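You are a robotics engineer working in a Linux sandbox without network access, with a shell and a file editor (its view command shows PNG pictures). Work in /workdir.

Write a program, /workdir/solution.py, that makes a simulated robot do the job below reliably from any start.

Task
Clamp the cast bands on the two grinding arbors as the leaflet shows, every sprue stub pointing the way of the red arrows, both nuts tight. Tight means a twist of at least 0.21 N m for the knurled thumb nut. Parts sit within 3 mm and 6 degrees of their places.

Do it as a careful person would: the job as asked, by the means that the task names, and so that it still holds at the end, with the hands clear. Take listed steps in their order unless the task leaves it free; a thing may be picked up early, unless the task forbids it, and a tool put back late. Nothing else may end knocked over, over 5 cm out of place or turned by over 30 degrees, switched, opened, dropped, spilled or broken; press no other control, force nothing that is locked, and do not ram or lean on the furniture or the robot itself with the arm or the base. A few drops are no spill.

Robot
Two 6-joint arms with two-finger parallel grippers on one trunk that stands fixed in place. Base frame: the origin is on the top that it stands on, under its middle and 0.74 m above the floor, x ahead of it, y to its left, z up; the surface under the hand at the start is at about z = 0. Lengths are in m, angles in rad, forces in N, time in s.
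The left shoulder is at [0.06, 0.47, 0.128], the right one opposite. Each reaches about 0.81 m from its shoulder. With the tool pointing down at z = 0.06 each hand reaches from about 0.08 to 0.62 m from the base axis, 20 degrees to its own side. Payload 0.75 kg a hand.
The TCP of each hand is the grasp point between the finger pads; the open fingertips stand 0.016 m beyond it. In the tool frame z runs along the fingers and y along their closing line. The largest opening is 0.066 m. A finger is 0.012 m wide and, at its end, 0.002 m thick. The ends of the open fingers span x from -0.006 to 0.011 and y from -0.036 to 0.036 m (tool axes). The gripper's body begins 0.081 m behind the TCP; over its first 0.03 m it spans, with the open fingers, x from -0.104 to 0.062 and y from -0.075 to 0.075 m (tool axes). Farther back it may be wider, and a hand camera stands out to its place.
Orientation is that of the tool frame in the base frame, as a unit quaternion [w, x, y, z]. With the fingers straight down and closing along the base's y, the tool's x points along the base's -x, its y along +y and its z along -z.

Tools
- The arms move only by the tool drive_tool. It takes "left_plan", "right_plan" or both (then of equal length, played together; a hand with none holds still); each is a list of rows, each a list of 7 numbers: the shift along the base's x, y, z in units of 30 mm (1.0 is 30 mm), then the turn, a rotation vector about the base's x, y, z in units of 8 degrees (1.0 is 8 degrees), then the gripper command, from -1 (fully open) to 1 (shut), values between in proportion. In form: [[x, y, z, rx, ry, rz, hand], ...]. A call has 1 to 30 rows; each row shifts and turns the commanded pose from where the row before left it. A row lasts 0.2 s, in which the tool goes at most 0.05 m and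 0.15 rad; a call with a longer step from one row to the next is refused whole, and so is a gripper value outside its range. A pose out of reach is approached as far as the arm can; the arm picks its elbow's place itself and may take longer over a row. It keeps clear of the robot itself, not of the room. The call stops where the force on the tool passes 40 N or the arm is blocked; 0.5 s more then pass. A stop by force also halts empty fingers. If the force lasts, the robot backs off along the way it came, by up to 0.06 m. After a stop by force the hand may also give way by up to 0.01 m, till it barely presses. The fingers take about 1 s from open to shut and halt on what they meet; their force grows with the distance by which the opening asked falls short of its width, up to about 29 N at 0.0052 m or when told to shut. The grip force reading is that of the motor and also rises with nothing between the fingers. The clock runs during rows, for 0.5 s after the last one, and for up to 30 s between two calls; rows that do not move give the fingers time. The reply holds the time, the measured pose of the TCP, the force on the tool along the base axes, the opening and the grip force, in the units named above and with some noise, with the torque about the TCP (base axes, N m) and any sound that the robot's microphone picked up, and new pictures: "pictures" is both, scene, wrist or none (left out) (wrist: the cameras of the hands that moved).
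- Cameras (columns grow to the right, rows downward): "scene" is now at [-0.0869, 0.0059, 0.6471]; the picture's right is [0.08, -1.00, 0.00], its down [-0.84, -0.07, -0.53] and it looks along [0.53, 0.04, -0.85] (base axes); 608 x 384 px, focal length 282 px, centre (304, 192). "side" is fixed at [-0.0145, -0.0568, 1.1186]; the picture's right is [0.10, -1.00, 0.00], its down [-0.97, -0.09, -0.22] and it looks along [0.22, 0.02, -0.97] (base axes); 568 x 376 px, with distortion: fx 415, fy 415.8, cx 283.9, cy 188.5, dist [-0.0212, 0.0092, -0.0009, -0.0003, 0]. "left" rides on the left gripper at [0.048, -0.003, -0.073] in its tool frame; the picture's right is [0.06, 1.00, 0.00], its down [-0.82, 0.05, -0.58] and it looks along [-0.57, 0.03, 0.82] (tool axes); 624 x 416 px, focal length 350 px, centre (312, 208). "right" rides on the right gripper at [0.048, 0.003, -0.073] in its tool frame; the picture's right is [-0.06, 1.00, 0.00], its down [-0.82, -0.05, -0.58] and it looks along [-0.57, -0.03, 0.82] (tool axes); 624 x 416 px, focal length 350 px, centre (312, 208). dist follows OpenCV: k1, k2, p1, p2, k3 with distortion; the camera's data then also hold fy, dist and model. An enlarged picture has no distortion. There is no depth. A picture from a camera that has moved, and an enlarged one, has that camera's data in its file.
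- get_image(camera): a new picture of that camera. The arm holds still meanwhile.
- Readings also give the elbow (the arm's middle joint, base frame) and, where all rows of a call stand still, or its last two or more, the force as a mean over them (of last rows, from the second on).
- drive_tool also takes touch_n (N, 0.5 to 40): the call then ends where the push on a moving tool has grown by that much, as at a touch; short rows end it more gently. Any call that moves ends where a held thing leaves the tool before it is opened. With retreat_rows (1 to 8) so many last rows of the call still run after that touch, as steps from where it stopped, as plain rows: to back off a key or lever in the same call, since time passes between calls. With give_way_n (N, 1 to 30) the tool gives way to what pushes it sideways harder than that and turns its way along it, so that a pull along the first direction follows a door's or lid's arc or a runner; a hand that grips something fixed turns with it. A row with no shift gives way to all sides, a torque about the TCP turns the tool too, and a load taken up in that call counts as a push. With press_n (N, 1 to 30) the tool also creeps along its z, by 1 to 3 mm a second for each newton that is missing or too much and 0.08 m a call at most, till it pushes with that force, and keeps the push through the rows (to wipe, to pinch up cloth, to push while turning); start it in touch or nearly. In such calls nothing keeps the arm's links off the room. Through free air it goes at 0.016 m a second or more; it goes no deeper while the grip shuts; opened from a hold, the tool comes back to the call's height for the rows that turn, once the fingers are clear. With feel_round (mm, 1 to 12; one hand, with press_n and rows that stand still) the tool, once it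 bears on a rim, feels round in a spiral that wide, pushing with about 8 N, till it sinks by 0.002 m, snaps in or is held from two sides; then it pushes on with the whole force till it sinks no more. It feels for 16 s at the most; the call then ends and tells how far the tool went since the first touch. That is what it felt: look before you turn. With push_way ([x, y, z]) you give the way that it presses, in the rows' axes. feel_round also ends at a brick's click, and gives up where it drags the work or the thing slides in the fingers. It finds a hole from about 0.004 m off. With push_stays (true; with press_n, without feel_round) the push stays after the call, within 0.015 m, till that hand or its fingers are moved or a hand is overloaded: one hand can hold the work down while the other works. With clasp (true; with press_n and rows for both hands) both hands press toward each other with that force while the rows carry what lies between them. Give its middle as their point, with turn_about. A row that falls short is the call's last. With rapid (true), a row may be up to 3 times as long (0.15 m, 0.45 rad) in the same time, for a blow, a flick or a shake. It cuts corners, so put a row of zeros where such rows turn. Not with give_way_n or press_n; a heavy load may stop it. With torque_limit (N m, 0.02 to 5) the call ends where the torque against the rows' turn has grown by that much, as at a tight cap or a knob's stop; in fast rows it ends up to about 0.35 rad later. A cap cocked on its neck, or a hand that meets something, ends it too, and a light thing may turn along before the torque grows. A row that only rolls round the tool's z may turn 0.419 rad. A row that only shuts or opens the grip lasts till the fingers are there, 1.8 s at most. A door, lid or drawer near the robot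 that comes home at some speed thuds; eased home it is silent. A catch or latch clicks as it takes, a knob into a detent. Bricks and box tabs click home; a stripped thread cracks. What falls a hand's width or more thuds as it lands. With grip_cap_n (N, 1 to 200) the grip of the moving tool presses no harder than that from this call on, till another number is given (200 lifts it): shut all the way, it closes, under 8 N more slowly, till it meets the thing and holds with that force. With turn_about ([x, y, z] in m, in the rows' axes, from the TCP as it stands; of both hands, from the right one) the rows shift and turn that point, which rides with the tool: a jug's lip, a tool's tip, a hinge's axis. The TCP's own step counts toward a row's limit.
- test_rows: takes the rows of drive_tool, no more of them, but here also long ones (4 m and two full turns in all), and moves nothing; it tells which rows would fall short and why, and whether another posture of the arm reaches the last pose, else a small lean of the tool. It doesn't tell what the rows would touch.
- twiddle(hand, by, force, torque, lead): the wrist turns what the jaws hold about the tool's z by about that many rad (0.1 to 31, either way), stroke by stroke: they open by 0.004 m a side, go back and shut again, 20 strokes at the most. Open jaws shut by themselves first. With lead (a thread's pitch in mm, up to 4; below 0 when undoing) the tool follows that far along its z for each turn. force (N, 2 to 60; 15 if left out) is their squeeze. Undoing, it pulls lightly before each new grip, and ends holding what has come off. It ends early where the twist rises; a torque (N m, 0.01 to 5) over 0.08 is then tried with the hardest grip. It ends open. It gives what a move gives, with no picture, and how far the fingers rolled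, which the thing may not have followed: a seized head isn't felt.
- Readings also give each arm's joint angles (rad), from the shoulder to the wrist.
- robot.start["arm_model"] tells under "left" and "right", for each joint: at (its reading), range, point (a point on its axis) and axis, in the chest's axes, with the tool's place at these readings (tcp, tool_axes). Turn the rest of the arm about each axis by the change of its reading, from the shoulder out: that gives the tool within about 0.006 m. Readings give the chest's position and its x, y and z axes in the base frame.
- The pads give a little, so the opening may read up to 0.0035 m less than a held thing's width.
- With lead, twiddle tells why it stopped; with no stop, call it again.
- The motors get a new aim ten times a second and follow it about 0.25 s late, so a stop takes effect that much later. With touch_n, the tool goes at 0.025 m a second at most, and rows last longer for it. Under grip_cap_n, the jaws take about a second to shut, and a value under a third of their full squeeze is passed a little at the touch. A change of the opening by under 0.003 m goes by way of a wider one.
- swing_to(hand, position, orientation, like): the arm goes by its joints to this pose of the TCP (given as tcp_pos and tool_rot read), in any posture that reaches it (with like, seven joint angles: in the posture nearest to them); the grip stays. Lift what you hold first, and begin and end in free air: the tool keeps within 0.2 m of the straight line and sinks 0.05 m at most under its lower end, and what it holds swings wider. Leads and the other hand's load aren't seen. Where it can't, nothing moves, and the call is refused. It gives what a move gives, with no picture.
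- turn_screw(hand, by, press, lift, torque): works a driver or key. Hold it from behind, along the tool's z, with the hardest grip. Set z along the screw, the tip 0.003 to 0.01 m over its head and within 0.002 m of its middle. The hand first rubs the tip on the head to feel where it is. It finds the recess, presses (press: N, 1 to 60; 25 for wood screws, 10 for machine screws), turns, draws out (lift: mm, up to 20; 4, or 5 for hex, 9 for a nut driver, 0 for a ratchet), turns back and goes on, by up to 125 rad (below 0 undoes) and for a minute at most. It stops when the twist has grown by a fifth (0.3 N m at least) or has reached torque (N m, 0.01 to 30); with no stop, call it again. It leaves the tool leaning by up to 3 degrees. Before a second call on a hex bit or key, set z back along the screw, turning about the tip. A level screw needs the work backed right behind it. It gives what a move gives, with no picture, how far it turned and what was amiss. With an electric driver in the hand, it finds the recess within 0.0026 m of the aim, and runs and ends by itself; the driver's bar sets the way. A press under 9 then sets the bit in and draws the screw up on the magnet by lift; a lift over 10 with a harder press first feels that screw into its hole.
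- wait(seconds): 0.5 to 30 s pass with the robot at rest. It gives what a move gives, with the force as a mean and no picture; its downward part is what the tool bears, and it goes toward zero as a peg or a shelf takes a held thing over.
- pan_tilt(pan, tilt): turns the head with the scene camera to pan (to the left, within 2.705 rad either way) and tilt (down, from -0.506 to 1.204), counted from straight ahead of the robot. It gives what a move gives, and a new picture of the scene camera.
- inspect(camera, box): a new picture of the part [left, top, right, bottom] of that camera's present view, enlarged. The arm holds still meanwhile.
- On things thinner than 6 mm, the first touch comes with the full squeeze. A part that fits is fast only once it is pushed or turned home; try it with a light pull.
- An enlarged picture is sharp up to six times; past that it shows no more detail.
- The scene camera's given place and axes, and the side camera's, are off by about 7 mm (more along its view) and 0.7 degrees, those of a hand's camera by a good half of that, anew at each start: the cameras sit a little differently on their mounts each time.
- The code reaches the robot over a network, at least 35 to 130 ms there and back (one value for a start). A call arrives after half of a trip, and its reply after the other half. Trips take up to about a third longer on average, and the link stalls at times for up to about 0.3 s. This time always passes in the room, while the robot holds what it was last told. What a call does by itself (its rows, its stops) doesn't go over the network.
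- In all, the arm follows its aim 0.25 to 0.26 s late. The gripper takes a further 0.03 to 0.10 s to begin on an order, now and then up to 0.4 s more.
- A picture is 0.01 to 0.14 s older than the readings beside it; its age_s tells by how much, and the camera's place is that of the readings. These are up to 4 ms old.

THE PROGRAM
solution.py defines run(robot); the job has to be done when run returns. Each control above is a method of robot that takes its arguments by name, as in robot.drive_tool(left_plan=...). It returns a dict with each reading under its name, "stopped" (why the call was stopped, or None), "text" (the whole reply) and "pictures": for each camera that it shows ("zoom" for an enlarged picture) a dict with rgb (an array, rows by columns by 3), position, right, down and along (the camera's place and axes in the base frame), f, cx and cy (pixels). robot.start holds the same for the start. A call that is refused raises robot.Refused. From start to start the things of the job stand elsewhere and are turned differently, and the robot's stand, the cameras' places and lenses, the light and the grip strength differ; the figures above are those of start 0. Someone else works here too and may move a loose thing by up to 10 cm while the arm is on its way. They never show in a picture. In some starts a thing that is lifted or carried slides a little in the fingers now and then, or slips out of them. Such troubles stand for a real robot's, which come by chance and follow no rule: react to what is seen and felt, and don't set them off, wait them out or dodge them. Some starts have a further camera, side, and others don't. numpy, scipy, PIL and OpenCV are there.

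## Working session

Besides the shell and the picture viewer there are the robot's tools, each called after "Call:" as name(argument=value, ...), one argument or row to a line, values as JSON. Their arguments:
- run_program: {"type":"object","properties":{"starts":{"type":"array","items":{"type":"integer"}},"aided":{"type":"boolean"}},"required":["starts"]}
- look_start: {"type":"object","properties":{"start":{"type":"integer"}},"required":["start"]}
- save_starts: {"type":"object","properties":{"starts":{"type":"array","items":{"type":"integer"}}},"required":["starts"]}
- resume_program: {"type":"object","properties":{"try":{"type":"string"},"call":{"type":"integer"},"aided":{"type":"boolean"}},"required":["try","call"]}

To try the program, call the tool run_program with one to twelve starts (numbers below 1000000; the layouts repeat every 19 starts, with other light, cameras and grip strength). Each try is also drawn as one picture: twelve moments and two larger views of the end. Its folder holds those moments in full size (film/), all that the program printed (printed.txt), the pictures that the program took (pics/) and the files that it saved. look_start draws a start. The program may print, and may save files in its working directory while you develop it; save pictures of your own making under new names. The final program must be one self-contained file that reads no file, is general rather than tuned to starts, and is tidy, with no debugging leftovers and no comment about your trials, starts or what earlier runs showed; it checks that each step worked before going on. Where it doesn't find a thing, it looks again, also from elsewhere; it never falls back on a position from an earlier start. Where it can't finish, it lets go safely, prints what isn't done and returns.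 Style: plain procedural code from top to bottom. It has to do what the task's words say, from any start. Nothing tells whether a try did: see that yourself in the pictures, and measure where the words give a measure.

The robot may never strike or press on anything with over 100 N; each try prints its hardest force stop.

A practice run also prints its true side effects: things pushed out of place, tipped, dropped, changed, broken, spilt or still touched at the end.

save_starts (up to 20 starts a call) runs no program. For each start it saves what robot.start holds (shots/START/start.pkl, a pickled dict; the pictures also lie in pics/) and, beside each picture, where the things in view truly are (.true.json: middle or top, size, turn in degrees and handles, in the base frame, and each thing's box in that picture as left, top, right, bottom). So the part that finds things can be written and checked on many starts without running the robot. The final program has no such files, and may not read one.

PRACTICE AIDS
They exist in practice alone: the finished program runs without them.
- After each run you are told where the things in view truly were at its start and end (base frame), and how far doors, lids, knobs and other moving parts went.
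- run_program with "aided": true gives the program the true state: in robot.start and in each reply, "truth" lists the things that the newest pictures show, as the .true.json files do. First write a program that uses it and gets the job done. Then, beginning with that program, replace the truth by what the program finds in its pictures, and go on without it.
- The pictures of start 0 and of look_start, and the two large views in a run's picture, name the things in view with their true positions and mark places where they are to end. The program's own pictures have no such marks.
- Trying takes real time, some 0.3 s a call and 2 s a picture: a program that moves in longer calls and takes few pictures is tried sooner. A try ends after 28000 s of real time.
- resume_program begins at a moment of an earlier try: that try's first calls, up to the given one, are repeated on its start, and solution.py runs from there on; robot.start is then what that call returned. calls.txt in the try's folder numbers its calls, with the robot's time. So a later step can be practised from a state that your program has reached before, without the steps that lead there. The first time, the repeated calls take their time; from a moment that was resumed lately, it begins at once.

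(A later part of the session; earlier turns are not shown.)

```bash
cd /workdir && ls && wc -l src/*.py && cat build.sh dev.py && cat src/a_head.py src/b_vision.py
```

```text
an.py
ba.pkl
build.sh
cal.pkl
dev.py
exp.py
lib.py
lib0.py
parts.pkl
pics
runs
shots
solution.py
src
start0
sv.py
t1.py
t10.py
t11.py
t12.py
t13.py
t14.py
t15.py
t16.py
t17.py
t2.py
t3.py
t4.py
t5.py
t6.py
t7.py
t8.py
t9.py
tile.py
v
  176 src/a_head.py
  249 src/b_vision.py
  106 src/c_find.py
  109 src/d_motion.py
  209 src/e_survey.py
  292 src/f_task.py
 1141 total
#!/bin/bash
# build.sh exp|dev|final
cd /workdir
case $1 in
 exp) cat src/[a-d]_*.py exp.py dev.py > solution.py;;
 dev) cat src/*.py | sed 's/^\( *\)#T /\1/' > solution.py; cat dev.py >> solution.py;;
 final) cat src/*.py | grep -v '^ *#T ' > solution.py;;
esac
python3 -c "import ast;ast.parse(open('solution.py').read())"; wc -l solution.py

# ---- development wrapper
import pickle, traceback, time as _time
np.set_printoptions(precision=4, suppress=True, linewidth=200)
LOG=[];TR=[]
def tr(*a):
    TR.append(' '.join(str(np.round(x,4)) if isinstance(x,(float,np.floating,np.ndarray)) else str(x) for x in a))
def keep(tag,**k):
    if 'view' in k: k['view']=dict(k['view'],rgb=k['view']['rgb'].astype(np.uint8))
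    LOG.append((tag,k))
class Rec:
    def __init__(s,r): s.r=r; s.start=r.start; s.Refused=r.Refused; s.n=0; s.last={}
    def __getattr__(s,name):
        def f(**k):
            try: r=getattr(s.r,name)(**k)
            except s.Refused as e: tr('REFUSED',name,e); raise
            s.n+=1; s.last=r
            if 'time_s' in r and name!='get_image':
                h=k.get('hand') or ('left' if 'left_plan' in k else 'right')
                extra=[l for l in r['text'].split('\n') if not l.startswith(('left','right','chest','head','time'))]
                tr('  #%d %.1f'%(s.n,r['time_s']),name[:5],h[0],'F',r[h+'_contact_force'],'T',r[h+'_ft_torque'][2],'gap',r[h+'_finger_gap'],r[h+'_grip_force'],r['stopped'] or '',*extra)
            return r
        return f
_glide=glide
def glide(robot,arm,goal,*a,**k):
    l=_glide(robot,arm,goal,*a,**k); TR[-1]+=' | to %s left %s'%(np.round(goal*[1000,1000,1000,57.3],1),np.round(l*[1000,1000,1000,57.3],1)); return l
_run=run
def run(robot):
    t=_time.process_time()
    try: _run(Rec(robot))
    except Exception: s=traceback.format_exc(); tr(s); print(s[-600:])
    tr('cpu',_time.process_time()-t)
    pickle.dump(LOG,open('log.pkl','wb')); open('trace.txt','w').write('\n'.join(TR)+'\n')
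"""Stacks bands, spacers and collars on the two grinding arbors, bridges them and tightens the nuts.

Lengths are in m and angles in rad. A pose is a 4 x 4 matrix in the base frame. A "spot" is
[x, y, z, yaw] of the point between the fingertips, with the fingers straight down.
"""
import cv2
import numpy as np
from scipy import ndimage
from scipy.spatial.transform import Rotation

MM = 0.001
DEGREE = np.pi / 180
HANDS = ("left", "right")

# The robot. Joint values leave out the unused third joint.
JOINTS = [0, 1, 3, 4, 5, 6]
TIP = 16.3 * MM                                          # fingertips beyond the TCP
OPEN = 66 * MM
STICTION = np.array([5, 9.5, 8, 2, 3.5, 5]) * 0.001      # how far each joint trails its aim
DROOP = np.array([0, -14, -11, 0, 0, 0]) * 0.001         # aim less reading, without the stiction
REACH = 0.592                                            # from shoulder to wrist, short of a straight elbow
WRIST = 0.216                                            # wrist above the fingertips
TRAVEL = 0.118                                           # height of the fingertips that clears the studs
FINGER = np.array([[10.7, 29.8, -13.8], [8.8, -0.07, 16.4], [-1.3, -0.22, 16.1], [-21.1, 5.1, -40.4]]) * MM
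# The hand as boxes: from and to along the tool's x, half width (beyond a finger's face for the first three),
# from and to above the fingertips.
HAND = np.array([[-5, 11, 7, 0, 12], [-12, 12, 16, 12, 30], [-25, 18, 28, 30, 97], [30, 62, 15, 72, 110],
                 [-35, 35, 75, 95, 140], [-110, 0, 35, 97, 180], [-50, 50, 50, 140, 280]]) * MM

# The fixture, in its own frame: origin on the table between the arbors, arrows along -x.
PLATE_TOP = 12 * MM
SEAT = 26 * MM
SHANK_TOP = 62.3 * MM
CONE_TOP = 71.5 * MM
STUD_TOP = 96.5 * MM
ARBOR_Y = 42 * MM
ARBORS = np.array([[-0.3, 42, 0], [-0.3, -42, 0]]) * MM
RIM = np.array([[-44.06, -84.7], [39.48, -84.7], [39.48, 84.7], [-44.06, 84.7]]) * MM

# The parts: outer radius, bore radius, height, and the width and height of their rounded edge.
SHAPES = {
    "rose band": np.array([10.6, 8.3, 6.6, 1.0, 4.2]) * MM,
    "yellow band": np.array([12.4, 10.1, 6.6, 1.0, 4.2]) * MM,
    "black spacer": np.array([10.5, 8.35, 6.0, 0.6, 0.6]) * MM,
    "blue spacer": np.array([12.25, 10.1, 6.0, 0.6, 0.6]) * MM,
    "small collar": np.array([11.5, 8.3, 14.0, 0.6, 0.6]) * MM,
    "large collar": np.array([13.25, 10.1, 14.0, 0.6, 0.6]) * MM,
    "nut": np.array([13.2, 5.15, 16.0, 0.3, 0.3]) * MM,
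    "bar": np.array([13.0, 4.5, 8.0, 0.3, 0.3]) * MM,
}
# Their colours: redness, yellowness, leeway in saturation and in hue, lightness and its leeway.
COLOURS = {
    "rose band": (0.345, 0.19, 0.18, 0.07, 4.5, 2.0),
    "yellow band": (0.25, 1.05, 0.35, 0.2, 4.2, 2.0),
    "black spacer": (0.03, 0.02, 0.15, 0.15, 3.4, 0.55),
    "blue spacer": (-0.35, -0.66, 0.3, 0.22, 4.1, 2.0),
    "small collar": (0.0, 0.03, 0.12, 0.12, 4.7, 0.6),
    "large collar": (0.0, 0.03, 0.12, 0.12, 4.7, 0.6),
    "nut": (0.21, 0.74, 0.22, 0.12, 4.4, 2.0),
    "bar": (0.75, 0.7, 0.28, 0.25, 4.3, 2.0),
    "table": (-0.29, -0.03, 0.13, 0.1, 4.2, 2.0),
}
BAR_HALF = 60 * MM
POST_TOP = 21 * MM
REST_TOP = 14 * MM
PITCH = 1.25 * MM

# The leaflet's steps, each with the parts for the thin arbor (on the left) and the thick one.
BANDS, SPACERS = ("rose band", "yellow band"), ("black spacer", "blue spacer")
STEPS = [BANDS, SPACERS, BANDS, SPACERS, BANDS, ("small collar", "large collar"), ("bar",), ("nut", "nut")]


# ---------------------------------------------------------------- geometry

def rotation(vector):
    return cv2.Rodrigues(np.asarray(vector, float))[0]


def frame(place, axes=np.eye(3)):
    pose = np.eye(4)
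    pose[:3, 3], pose[:3, :3] = place, axes
    return pose


def level(place, yaw=0.0):
    return frame(place, rotation([0, 0, yaw]))


def tool_at(spot):
    return frame(spot[:3] + np.array([0, 0, TIP]), rotation([0, 0, spot[3]]) @ np.diag([-1, 1, -1]))


def nudged(pose, step):
    return frame(pose[:3, 3] + step[:3], rotation(step[3:]) @ pose[:3, :3])


def difference(pose, other):
    return np.r_[pose[:3, 3] - other[:3, 3], Rotation.from_matrix(pose[:3, :3] @ other[:3, :3].T).as_rotvec()]


def carried(pose, points):
    return np.asarray(points) @ pose[:3, :3].T + pose[:3, 3]


def squared_up(axes):
    u, _, v = np.linalg.svd(np.asarray(axes, float).T)
    return u @ v


def wrapped(angle):
    return (angle + np.pi) % (2 * np.pi) - np.pi


def heading(vector):
    return np.arctan2(vector[1], vector[0])


def apart(a, b):
    return np.linalg.norm(np.asarray(a)[..., :2] - np.asarray(b)[..., :2], axis=-1)


# ---------------------------------------------------------------- arm model

def new_arm(start, hand):
    """The arm's chain, and what is known of its errors: six joint offsets, sag, base shift, camera mount."""
    model, chest = start["arm_model"][hand], np.array(start["chest position"])
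    axes = np.array(model["axis"])[JOINTS]
    arm = dict(hand=hand, side=1 if hand == "left" else -1, at=np.array(model["at"])[JOINTS],
               range=np.array(model["range"])[JOINTS], points=np.array(model["point"])[JOINTS] + chest,
               axes=axes / np.linalg.norm(axes, axis=1)[:, None],
               tool=frame(model["tcp"] + chest, squared_up(model["tool_axes"])),
               errors=np.zeros(16), droop=DROOP, stiction=STICTION, opening=OPEN, gap=OPEN, gains=1,
               calibrated=False, parked=False)
    arm["spread"] = np.diag(np.r_[0.02, 0.015, 0.015, [0.035] * 3, 0.02, 0.015, 0.015, 0.002, [0.005] * 3, [0.006] * 3] ** 2)
    arm["shoulder"] = arm["points"][1]
    arm["lens"] = view_of(start["pictures"][hand])
    arm["mount"] = np.linalg.inv(arm["tool"]) @ arm["lens"]["pose"]
    arm["joints"] = arm["at"].copy()
    return arm


def chain(arm, joints):
    """The tool's pose as the robot reads it at these joint angles, and its Jacobian."""
    link, axes, points = np.eye(4), [], []
    for axis, point, angle in zip(arm["axes"], arm["points"], joints - arm["at"]):
        axes.append(link[:3, :3] @ axis)
        points.append(carried(link, point))
        turn = rotation(axis * angle)
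        link = link @ frame(point - turn @ point, turn)
    tool = link @ arm["tool"]
    return tool, np.hstack([np.cross(axes, tool[:3, 3] - points), axes]).T


def true_tool(arm, joints, errors):
    offsets = errors[:6].copy()
    offsets[1] += errors[6] * (apart(chain(arm, joints)[0][:3, 3], arm["shoulder"]) - 0.45)
    tool = chain(arm, joints + offsets)[0]
    tool[:3, 3] += errors[7:10]
    return tool


def true_camera(arm, joints, errors):
    return true_tool(arm, joints, errors) @ nudged(arm["mount"], errors[10:])


def joints_for(arm, goal, joints, errors):
    for _ in range(20):
        miss = difference(goal, true_tool(arm, joints, errors))
        if np.abs(miss).max() < 2e-5:
            break
        jacobian = chain(arm, joints)[1]
        step = np.linalg.solve(jacobian.T @ jacobian + 1e-5 * np.eye(6), jacobian.T @ miss)
        joints = joints + step * min(1, 0.5 / np.abs(step).max())
    return joints


# ---------------------------------------------------------------- pictures

def view_of(picture, gains=1):
    axes = squared_up([picture["right"], picture["down"], picture["along"]])
    return dict(pose=frame(picture["position"], axes), f=picture["f"], rgb=(picture["rgb"] * gains).astype(np.float32),
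                centre=np.array([picture["cx"], picture["cy"]]) - 0.5)


def project(view, points):
    local = (np.asarray(points) - view["pose"][:3, 3]) @ view["pose"][:3, :3]
    return local[..., :2] / np.maximum(local[..., 2:], 1e-3) * view["f"] + view["centre"]


def at_height(view, point, z):
    """Where the line of sight through the point is at height z."""
    eye = view["pose"][:3, 3]
    return eye + (point - eye) * (z - eye[2]) / (point[2] - eye[2])


def sample(image, pixels):
    pixels = np.asarray(pixels, np.float32)
    return cv2.remap(image, pixels[..., 0], pixels[..., 1], cv2.INTER_LINEAR, borderMode=cv2.BORDER_REPLICATE)


def in_sight(view, pixels):
    height, width = view["rgb"].shape[:2]
    inside = (pixels > 2).all(-1) & (pixels < [width - 3, height - 3]).all(-1)
    if "hidden" in view:
        inside &= sample(view["hidden"], pixels.reshape(len(pixels), -1, 2)).reshape(inside.shape) == 0
    return inside


def grid(centre, half, step, z):
    """Points of a level grid, with x along the rows and y along the columns."""
    xs, ys = (middle + step * np.arange(-round(h / step), round(h / step) + 1) for middle, h in zip(centre, half))
    return np.stack(np.broadcast_arrays(xs[:, None], ys[None, :], z), -1)


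def hand_view(arm, picture):
    """A hand camera's picture with the camera's corrected pose, the tool's pose and the fingers masked."""
    view = view_of(picture, arm["gains"])
    view["joints"] = joints_for(arm, view["pose"] @ np.linalg.inv(arm["mount"]), arm["joints"], np.zeros(16))
    view["tool"] = true_tool(arm, view["joints"], arm["errors"])
    view["pose"] = true_camera(arm, view["joints"], arm["errors"])
    hidden = np.zeros(view["rgb"].shape[:2], np.uint8)
    for corners in finger_corners(arm["gap"]):
        out = np.array([0, np.sign(corners[0, 1]) * 0.1, 0])
        shoulder = corners[1] + 0.6 * (corners[0] - corners[1])
        root = corners[2] + 1.4 * (corners[3] - corners[2])
        polygon = carried(view["tool"], [shoulder + out, shoulder, corners[1], corners[2], root, root + out])
        cv2.fillPoly(hidden, [np.round(project(view, polygon)).astype(np.int32)], 255)
    view["hidden"] = cv2.dilate(hidden, np.ones((2 * round(view["f"] / 150) + 1,) * 2, np.uint8))
    return view


# ---------------------------------------------------------------- outlines, as rows of point and tangent

def line(start, end, count, margin=1.2 * MM):
    start, end = np.array(start, float), np.array(end, float)
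    length = np.linalg.norm(end - start)
    along = (end - start) / length
    return np.hstack([start + np.linspace(margin, length - margin, count)[:, None] * along, np.tile(along, (count, 1))])


def arc(centre, radius, middle=0.0, half=np.pi, count=24):
    angles = middle + half * ((np.arange(count) + 0.5) * 2 / count - 1)
    out = np.c_[np.cos(angles), np.sin(angles), np.zeros(count)]
    return np.hstack([centre + radius * out, np.cross([0, 0, 1], out)])


def finger_corners(gap):
    return [(FINGER + [0, gap / 2, 0]) * [1, side, 1] for side in (-1, 1)]


def finger_outline(gap):
    return np.vstack([line(*ends) for c in finger_corners(gap) for ends in (
        (0.75 * c[0] + 0.25 * c[1], c[1], 16), (c[1], c[2], 8), (c[2], 0.9 * c[3] + 0.1 * c[2], 20))])


def arrow(y):
    half = np.array([[-16, 3.09], [-30.1, 3.09], [-30.1, 9.3], [-42.4, 0]]) * MM
    return np.vstack([half, half[2::-1] * [1, -1]]) + [0, y]


def label():
    return np.array([[-22.05, -22.13], [-40.3, -22.13], [-40.3, 22.13], [-22.05, 22.13]]) * MM


def bar_corners():
    return np.array([[-1, -1], [1, -1], [1, 1], [-1, 1]]) * [BAR_HALF, SHAPES["bar"][0]]


def plate_outline(eye):
    """The printed arrows and label, the far rims of the plate and the flanks of the bare arbors."""
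    edges = []
    for corners in (arrow(ARBOR_Y), arrow(-ARBOR_Y), label()):
        for a, b in zip(corners, np.roll(corners, -1, 0)):
            edges.append(line([*a, PLATE_TOP], [*b, PLATE_TOP], min(18, round(apart(a, b) / (1.8 * MM)))))
    for a, b in zip(RIM, np.roll(RIM, -1, 0)):
        if (eye[:2] - a) @ [b[1] - a[1], a[0] - b[0]] < 0:
            edges.append(line([*a, PLATE_TOP - 1.1 * MM], [*b, PLATE_TOP - 1.1 * MM], 24, 4 * MM))
    for axis, radius in zip(ARBORS[:, :2], (8.04 * MM, 9.8 * MM)):
        for side in (-1, 1):
            angle = heading(eye[:2] - axis) + side * np.arccos(min(0.9, radius / apart(eye, axis)))
            flank = axis + radius * np.array([np.cos(angle), np.sin(angle)])
            edges.append(line([*flank, SEAT + 3 * MM], [*flank, SHANK_TOP - 3 * MM], 10))
    return np.vstack(edges)


def part_outline(kind, eye):
    """The edges of a part that are seen from the eye, in its own frame (origin in the middle of its underside)."""
    outer, bore, height, bulge, rise = SHAPES[kind]
    top = np.array([0, 0, height])
    if kind == "bar":
        corners = bar_corners()
        sides = [line([*a, height], [*b, height], round(apart(a, b) / (3 * MM)), 4 * MM)
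                 for a, b in zip(corners, np.roll(corners, -1, 0))]
        return np.vstack(sides + [arc(top + [x, 0, 0], bore) for x in (-ARBOR_Y, ARBOR_Y)])
    if kind == "nut":
        return np.vstack([arc(top, outer, count=64), arc(top, bore)])
    rim = arc(top / 2, outer, count=72)
    out = rim[:, :3] * [1, 1, 0] / outer
    slope = -((eye - rim[:, :3]) * out).sum(1) / (eye[2] - height / 2)
    size = np.hypot(bulge, rise * slope)
    rim[:, :3] += out * (bulge ** 2 / size - bulge)[:, None]
    rim[:, 2] += np.sign(slope) * (height / 2 - rise) + rise ** 2 * slope / size
    return np.vstack([rim, arc(top - [0, 0, 0.5 * MM], bore, heading(eye), 1.1, 20)])


# ---------------------------------------------------------------- fitting an outline to a picture

def strongest_edges(image, pixels, normals, reach):
    """How far along each normal the strongest edge lies, and whether there is one."""
    steps = np.arange(-reach - 1, reach + 1.01, 0.5)
    profiles = sample(image, pixels[:, None] + normals[:, None] * steps[:, None])
    slope = np.linalg.norm(ndimage.gaussian_filter1d(profiles, 1.5, axis=1, order=1, mode="nearest"), axis=2) * 2
    best = slope[:, 2:-2].argmax(1) + 2
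    before, peak, after = (slope[np.arange(len(best)), best + k] for k in (-1, 0, 1))
    shift = steps[best] + 0.5 * np.clip(0.5 * (before - after) / np.minimum(before - 2 * peak + after, -1e-6), -1, 1)
    return shift, (peak >= np.maximum(before, after)) & (peak > 2.5)


def track(view, outline, pose, spread, reaches, step=np.zeros(6)):
    """Moves a pose with the covariance `spread` till its outline lies on the picture's edges.

    Returns the step, its covariance and the share of the visible outline that found its edge.
    """
    stiffness = np.linalg.inv(spread)
    scale = view["f"] / np.linalg.norm(view["pose"][:3, 3] - pose[:3, 3])
    for reach in np.maximum(np.array(reaches) * MM * scale, 1.5):
        now = nudged(pose, step)
        points = carried(now, outline[:, :3])
        pixels = project(view, points)
        along = project(view, points + 1e-4 * outline[:, 3:] @ now[:3, :3].T) - pixels
        normals = along[:, ::-1] * [-1, 1] / (np.linalg.norm(along, axis=1)[:, None] + 1e-12)
        shift, found = strongest_edges(view["rgb"], pixels, normals, reach)
        seen = in_sight(view, pixels)
        pull = np.stack([((project(view, points + 1e-5 * e) - pixels) * normals).sum(1) / 1e-5 for e in np.eye(3)], 1)
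        jacobian = np.hstack([pull, np.cross(points - now[:3, 3], pull)])
        noise, change = max(0.4, reach / 4), np.zeros(6)
        for slack in (3, 2, 1, 1):
            weights = (seen & found) / (4 * noise ** 2 + (2 * (shift - jacobian @ change) / slack) ** 2)
            firmness = jacobian.T @ (jacobian * weights[:, None]) + stiffness
            change = np.linalg.solve(firmness, jacobian.T @ (weights * shift) - stiffness @ step)
        step = step + change
    fitting = seen & found & (np.abs(shift - jacobian @ change) < max(0.8, 0.2 * MM * scale))
    return step, np.linalg.inv(firmness), fitting.sum() / max(seen.sum(), 0.3 * len(seen))


def variances(shift, lift, tilt, yaw):
    return np.diag(np.array([shift, shift, lift, tilt, tilt, yaw]) ** 2)


def stand_out(image, seen, polygons, yaw, step, halo):
    """At each cell of a level picture, how much higher it is within the turned polygons than round them."""
    size = round((np.abs(np.vstack(polygons)).max() * 1.3 + halo) / step)
    stencil = np.zeros((2 * size + 1,) * 2, np.float32)
    for corners in polygons:
        cells = corners @ rotation([0, 0, yaw])[:2, :2].T / step + size
        cv2.fillPoly(stencil, [np.round(cells[:, ::-1]).astype(np.int32)], 1)
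    round_it = cv2.dilate(stencil, cv2.getStructuringElement(cv2.MORPH_ELLIPSE, (2 * round(halo / step) + 1,) * 2)) - stencil
    means = []
    for kernel in (stencil / stencil.sum(), round_it / round_it.sum()):
        total, share = (cv2.filter2D(layer.astype(np.float32), -1, kernel, borderType=cv2.BORDER_CONSTANT) for layer in (image * seen, seen))
        means.append(total / np.maximum(share, 0.6))
    return means[0] - means[1]


def best_of(points, yaws, scores):
    turn, *cell = np.unravel_index(np.argmax(scores), np.shape(scores))
    return level([*points[tuple(cell)][:2], 0], yaws[turn]), np.max(scores)


def plate_match(view, around, half, step, yaws):
    """The plate's level pose at which its red arrows and white label match the picture best."""
    points = grid(around, half, step, PLATE_TOP)
    pixels = project(view, points)
    seen = in_sight(view, pixels)
    r, g, b = np.moveaxis(sample(view["rgb"], pixels), -1, 0)
    red = np.clip((r - 1.3 * np.maximum(g, b)) / (r + 10), 0, 0.3) * (b > 0.7 * g)
    white = np.clip((np.minimum(r, np.minimum(g, b)) - 70) / 150, 0, 0.3)
    scores = np.array([[stand_out(red, seen, [arrow(ARBOR_Y), arrow(-ARBOR_Y)], yaw, step, 8 * MM),
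                        stand_out(white, seen, [label()], yaw, step, 8 * MM)] for yaw in yaws])
    return best_of(points, yaws, scores.min(1) + 0.2 * scores.sum(1))[0]


def white_balance(view, plate):
    """Gains that make the plate's label a standard grey."""
    points = carried(plate, grid(label().mean(0), (7 * MM, 20 * MM), MM, PLATE_TOP))
    white = np.percentile(sample(view["rgb"], project(view, points)), 70, axis=(0, 1))
    return 180 / white


def learn(arm, view, outline, apparent, wobble, reaches, guess=None):
    """Updates the arm's errors from a known thing in a picture.

    apparent(errors) is the pose at which the thing would appear in the view if the arm had these errors.
    """
    errors, spread = arm["errors"], arm["spread"]
    expected = apparent(errors)
    jacobian = np.array([difference(apparent(errors + 1e-5 * e), expected) / 1e-5 for e in np.eye(16)]).T
    prior = jacobian @ spread @ jacobian.T + wobble
    guess = expected if guess is None else guess
    rough = nudged(guess, track(view, outline, guess, prior, reaches)[0])
    loose = variances(0.01, 0.01, 0.1, 0.1)
    step, doubt, support = track(view, outline, rough, loose, reaches[-2:])
    if support < 0.55:
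        return False
    gain = spread @ jacobian.T @ np.linalg.inv(prior + doubt)
    arm["errors"] = errors + gain @ difference(nudged(rough, step), expected)
    arm["spread"] = spread - gain @ jacobian @ spread
    return True


def learn_from_plate(arm, view, plate):
    guess = plate_match(view, plate[:3, 3], (0.11, 0.13), 1.0 * MM, heading(plate[:, 0]) + np.arange(-6, 7, 2) * DEGREE)
    outline = plate_outline(carried(np.linalg.inv(guess), view["pose"][:3, 3]))
    return learn(arm, view, outline, lambda errors: view["pose"] @ np.linalg.inv(true_camera(arm, view["joints"], errors)) @ plate,
                 variances(0.4 * MM, 0.4 * MM, 0.003, 0.003), (4, 3, 2, 1.5, 1, 1), guess)


def learn_from_fingers(arm, pictures):
    """The fingers stay sharp in the mean of several pictures, while the background blurs."""
    view = dict(view_of(pictures[0]), pose=nudged(arm["mount"], arm["errors"][10:]),
                rgb=np.mean([picture["rgb"] for picture in pictures], 0).astype(np.float32))
    return learn(arm, view, finger_outline(arm["gap"]), lambda errors: view["pose"] @ np.linalg.inv(nudged(arm["mount"], errors[10:])),
                 variances(0.2 * MM, 0.3 * MM, 0.003, 0.003), (7, 6, 4, 3, 2, 1, 0.5, 0.5))
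```

```bash
cd /workdir && cat src/c_find.py src/d_motion.py
```

```text
# ---------------------------------------------------------------- finding the parts

def likeness(view, kind, blur=0.8):
    """From 0 to 1, how much each pixel has the kind's colour. On a log scale, shadows change only the lightness."""
    r, g, b = np.moveaxis(np.log(cv2.GaussianBlur(view["rgb"], (0, 0), blur) + 6), -1, 0)
    red, yellow, saturation_leeway, hue_leeway, light, light_leeway = COLOURS[kind]
    saturation = np.hypot(red, yellow)
    along, across = ((r - g) * red + (g - b) * yellow) / saturation, ((g - b) * red - (r - g) * yellow) / saturation
    across = across * np.clip(saturation / np.maximum(along, 1e-3), 1, 2 if saturation > 0.1 else 1)
    off = ((along - saturation) / saturation_leeway) ** 2 + (across / hue_leeway) ** 2 + (((r + g + b) / 3 - light) / light_leeway) ** 2
    return np.exp(-off / 2).astype(np.float32)


def shifted(image, offset):
    matrix = np.array([[1, 0, -offset[1]], [0, 1, -offset[0]]], np.float32)
    return cv2.warpAffine(image, matrix, image.shape[::-1], borderMode=cv2.BORDER_REPLICATE)


def round_scores(view, image, kind, points, step):
    """How well a round part stands out on all sides if it stood at each of the grid's points."""
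    outer, bore, height, _, rise = SHAPES[kind]
    top, foot = (sample(image, project(view, points + [0, 0, z])) for z in (height - rise / 3, rise / 3))
    towards = view["pose"][:2, 3] - points[..., :2]
    contrasts = []
    for angle in np.arange(16) * np.pi / 8:
        out = np.array([np.cos(angle), np.sin(angle)])
        beside = np.where(towards @ out > 0, *(shifted(plane, out * (outer + 1.3 * MM) / step) for plane in (foot, top)))
        contrasts.append(shifted(top, out * (outer - MM) / step) - beside)
    score = np.sort(contrasts, 0)[:-2].mean(0)
    within = np.mean([shifted(top, arm * 0.0075 / step if kind == "nut" else arm * 0.5 * bore / step) for arm in arc(0, 1, count=8)[:, :2]], 0)
    if kind == "nut":
        score = np.minimum(score, within - 0.2)
    elif kind == "yellow band":
        score = score - within
    return score * in_sight(view, project(view, points + [0, 0, height]))


def bar_scores(view, image, points, step, yaws):
    pixels = project(view, points + [0, 0, SHAPES["bar"][2]])
    plane, seen = sample(image, pixels), in_sight(view, pixels)
    return np.array([stand_out(plane, seen, [bar_corners()], yaw, step, 7 * MM) for yaw in yaws])


def match_part(view, image, kind, around, reach):
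    """The best match of the part within reach of a pose and at its height. Gives a level pose and its score."""
    step = 0.8 * MM if kind == "bar" else 0.45 * MM
    points = grid(around[:2, 3], (reach + (0.07 if kind == "bar" else 0.016),) * 2, step, around[2, 3])
    yaws = heading(around[:, 0]) + (np.arange(-9, 10, 1.5) * DEGREE if kind == "bar" else np.zeros(1))
    scores = bar_scores(view, image, points, step, yaws) if kind == "bar" else round_scores(view, image, kind, points, step)[None]
    pose, score = best_of(points, yaws, scores * (apart(points, around[:3, 3]) < reach))
    pose[2, 3] = around[2, 3]
    return pose, score


def fit_part(view, image, kind, pose, spread, on_arbor=False):
    """Fits the part's outline to the picture's edges, starting once from those of its colour. Gives pose and support."""
    eye = carried(np.linalg.inv(pose), view["pose"][:3, 3])
    outline = part_outline(kind, eye)
    if on_arbor:
        outline = outline[outline[:, :2] @ eye[:2] > -0.3 * SHAPES[kind][0] * apart(eye, [0, 0])]
    tinted = dict(view, rgb=np.dstack([100 * image] * 3))
    starts = [track(first, outline, pose, spread, (1.2, 0.8, 0.5))[0] for first in (tinted, view)]
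    step, _, support = max((track(view, outline, pose, spread, (0.3, 0.25), start) for start in starts), key=lambda fit: fit[2])
    return nudged(pose, step), support


def along_stub(view, image, kind, pose):
    """The band's pose turned so that its x runs along the sprue stub, and how clearly the stub shows."""
    outer, _, height, _, _ = SHAPES[kind]
    angles = np.arange(720) * np.pi / 360
    out = np.c_[np.cos(angles), np.sin(angles), 0 * angles]
    across = np.cross([0, 0, 1], out)
    spine = (outer + np.linspace(1.8, 3.6, 5)[:, None, None] * MM) * out + [0, 0, height / 2]
    pixels = [project(view, carried(pose, spine + offset * MM * across)) for offset in (-2.4, -1.8, -0.8, 0, 0.8, 1.8, 2.4)]
    strips = np.array([sample(image, p).mean(0) for p in pixels])
    middle = strips[2:5].mean(0)
    contrast = np.minimum(middle - strips[:2].mean(0), middle - strips[5:].mean(0))
    contrast = ndimage.gaussian_filter1d(contrast * np.all([in_sight(view, p) for p in pixels[1:-1]], (0, 1)), 2, mode="wrap")
    return pose @ level([0, 0, 0], angles[contrast.argmax()]), contrast.max()


def levels_of(kind):
    """The heights at which the part may stand, the usual one first."""
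    return {"nut": (0, PLATE_TOP), "bar": (REST_TOP, 0)}.get(kind, (POST_TOP, PLATE_TOP, 0))


def locate(view, kind, around, reach):
    """The pose of a part that lies within reach of the given one, or None."""
    image, fits = likeness(view, kind, 1.0), []
    for z in levels_of(kind):
        pose, score = match_part(view, image, kind, frame(at_height(view, around[:3, 3], z), around[:3, :3]), reach)
        pose, support = fit_part(view, image, kind, pose, variances(3 * MM, 2.5 * MM, 0.004, 0.03))
        fits.append((support + 0.3 * score - 0.02 * abs(pose[2, 3] - z) / MM, pose, z, score, support))
    _, pose, z, score, support = max(fits, key=lambda fit: fit[0])
    #T tr('locate',kind,pose[:3,3]*1000,'lvl',z,'score',score,'sup',support,[round(f[0],2) for f in fits]); keep('locate',view=view,kind=kind,T=pose,around=around,reach=reach)
    if score < 0.2 or support < 0.5:
        return None
    pose[:3, 3] = at_height(view, pose[:3, 3], np.clip(pose[2, 3], z - 2.5 * MM, z + 2.5 * MM))
    if kind in BANDS:
        pose, clarity = along_stub(view, image, kind, pose)
        #T tr('stub',heading(pose[:,0])*57.3,clarity); LOG[-1][1]['T']=pose
        if clarity < 0.1:
            return None
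    return pose


# ---------------------------------------------------------------- moving

def note(arm, reply):
    arm["joints"] = np.array(reply[arm["hand"] + "_joint angles"])[JOINTS]
    arm["gap"] = reply[arm["hand"] + "_finger_gap"]
    return reply


def spot_of(arm):
    tool = true_tool(arm, arm["joints"], arm["errors"])
    roll = arm["joints"][5] - arm["joints"][0]
    return np.r_[carried(tool, [0, 0, TIP]), roll + wrapped(heading(-tool[:, 0]) - roll)]


def sagged(arm, joints):
    """The aim at which the joints would rest at these angles if they had no stiction."""
    aim = joints + arm["droop"]
    aim[1] -= 0.05 * (apart(chain(arm, joints)[0][:3, 3], arm["shoulder"]) - 0.4)
    return aim


def swing(robot, arm, spot):
    """Goes by the joints through free air. This also makes the commanded pose known again."""
    azimuth = heading(spot[:2] - arm["shoulder"][:2])
    seed = np.array([-azimuth, 0.2, 1.6, 0, 1.35, spot[3] - azimuth])
    aim = sagged(arm, joints_for(arm, tool_at(spot), seed, arm["errors"]))
    pose = chain(arm, aim)[0]
    x, y, z, w = Rotation.from_matrix(pose[:3, :3]).as_quat()
    note(arm, robot.swing_to(hand=arm["hand"], position=pose[:3, 3].tolist(), orientation=[w, x, y, z],
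                             like=np.insert(aim, 2, 0).tolist()))
    arm["aim"] = aim


def send(robot, arm, steps, **options):
    grip = float(np.clip(1 - 2 * arm["opening"] / OPEN, -1, 1))
    rows = [[*(step[:3] / 0.03).tolist(), *(step[3:] / (8 * DEGREE)).tolist(), grip] for step in steps]
    for first in range(0, len(rows), 30):
        reply = note(arm, robot.drive_tool(**{arm["hand"] + "_plan": rows[first:first + 30]}, **options))
        if reply["stopped"]:
            arm["aim"] = sagged(arm, arm["joints"])
            break
    return reply


def glide(robot, arm, goal, pace=0.03, free=True):
    """Moves in a straight line, each joint's aim leading by its stiction. Returns what is left of the way."""
    start, joints, aim = spot_of(arm), arm["joints"], arm["aim"]
    count = int(max(np.linalg.norm((goal - start)[:3]) / pace, abs(goal[3] - start[3]) / 0.125)) + 1
    resting, ways, steps = joints, np.zeros(6), []
    for share in np.arange(1, count + 1) / count:
        joints = joints_for(arm, tool_at(start + share * (goal - start)), joints, arm["errors"])
        moving = np.abs(joints - resting) > np.array([0.5, 0.5, 0.7, 1.5, 1.5, 3]) * 0.001
        ways = np.where(moving, np.sign(joints - resting), ways)
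        resting = np.where(moving, joints, resting)
        ahead = np.where(moving, sagged(arm, resting) + ways * arm["stiction"], aim)
        step = difference(chain(arm, ahead)[0], chain(arm, aim)[0])
        pieces = int(max(np.linalg.norm(step[:3]) / 0.048, np.linalg.norm(step[3:]) / 0.145)) + 1
        steps += [step / pieces] * pieces
        aim = ahead
    arm["aim"] = aim
    if not send(robot, arm, steps + [np.zeros(6)])["stopped"] and free:
        trailing = np.clip(aim - sagged(arm, arm["joints"]) - ways * arm["stiction"], -0.008, 0.008) * np.abs(ways)
        arm["droop"] = arm["droop"] + 0.4 * trailing
        arm["stiction"] = np.clip(arm["stiction"] + 0.25 * ways * trailing, 0.2 * STICTION, 1.5 * STICTION)
    #T keep('glide',hand=arm['hand'],aim=aim,q=arm['joints'],want=joints,ways=ways,count=count,free=free,droop=arm['droop'],st=arm['stiction'],dist=np.linalg.norm((goal-start)[:3]))
    return goal - spot_of(arm)


def settle(robot, arm, goal, pace, across, upward):
    """Glides to the goal, and again while the hand rests farther off it than allowed."""
    for _ in range(5):
        left = glide(robot, arm, goal, pace)
        if np.linalg.norm(left[:2]) < across and abs(left[2]) < upward and abs(left[3]) < 0.8 * DEGREE:
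            break
    return left


def set_opening(robot, arm, opening):
    arm["opening"] = opening
    send(robot, arm, [np.zeros(6)] * 3)


def roll(robot, arm, angle, rate, sink=0.0, **options):
    """Turns the wrist alone, counter-clockwise as seen from above, and lets the aim sink meanwhile."""
    pose, count = chain(arm, arm["aim"])[0], int(abs(angle) / rate) + 1
    step = np.r_[pose[:3, 2] * sink, -pose[:3, 2] * angle]
    arm["aim"] = joints_for(arm, nudged(pose, step), arm["aim"] + [0, 0, 0, 0, 0, angle], np.zeros(16))
    return send(robot, arm, [step / count] * count, rapid=rate > 0.14, **options)


def picture_of(robot, camera):
    return robot.get_image(camera=camera)["pictures"][camera]


def enlarged(robot, camera, view, point, power):
    size = np.array(view["rgb"].shape[1::-1])
    middle = np.clip(project(view, point), size / power / 2, size - size / power / 2)
    box = np.round(np.r_[middle - size / power / 2, middle + size / power / 2]).astype(int)
    return robot.inspect(camera=camera, box=box.tolist())["pictures"]["zoom"]


def close_view(robot, arm, point, width):
    """An enlarged picture of the hand's camera that spans about this width round the point."""
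    view = dict(arm["lens"], pose=true_camera(arm, arm["joints"], arm["errors"]))
    distance = np.linalg.norm(view["pose"][:3, 3] - point)
    power = np.clip(view["rgb"].shape[0] * distance / (view["f"] * width), 1, 5)
    return hand_view(arm, enlarged(robot, arm["hand"], view, point, power))
```

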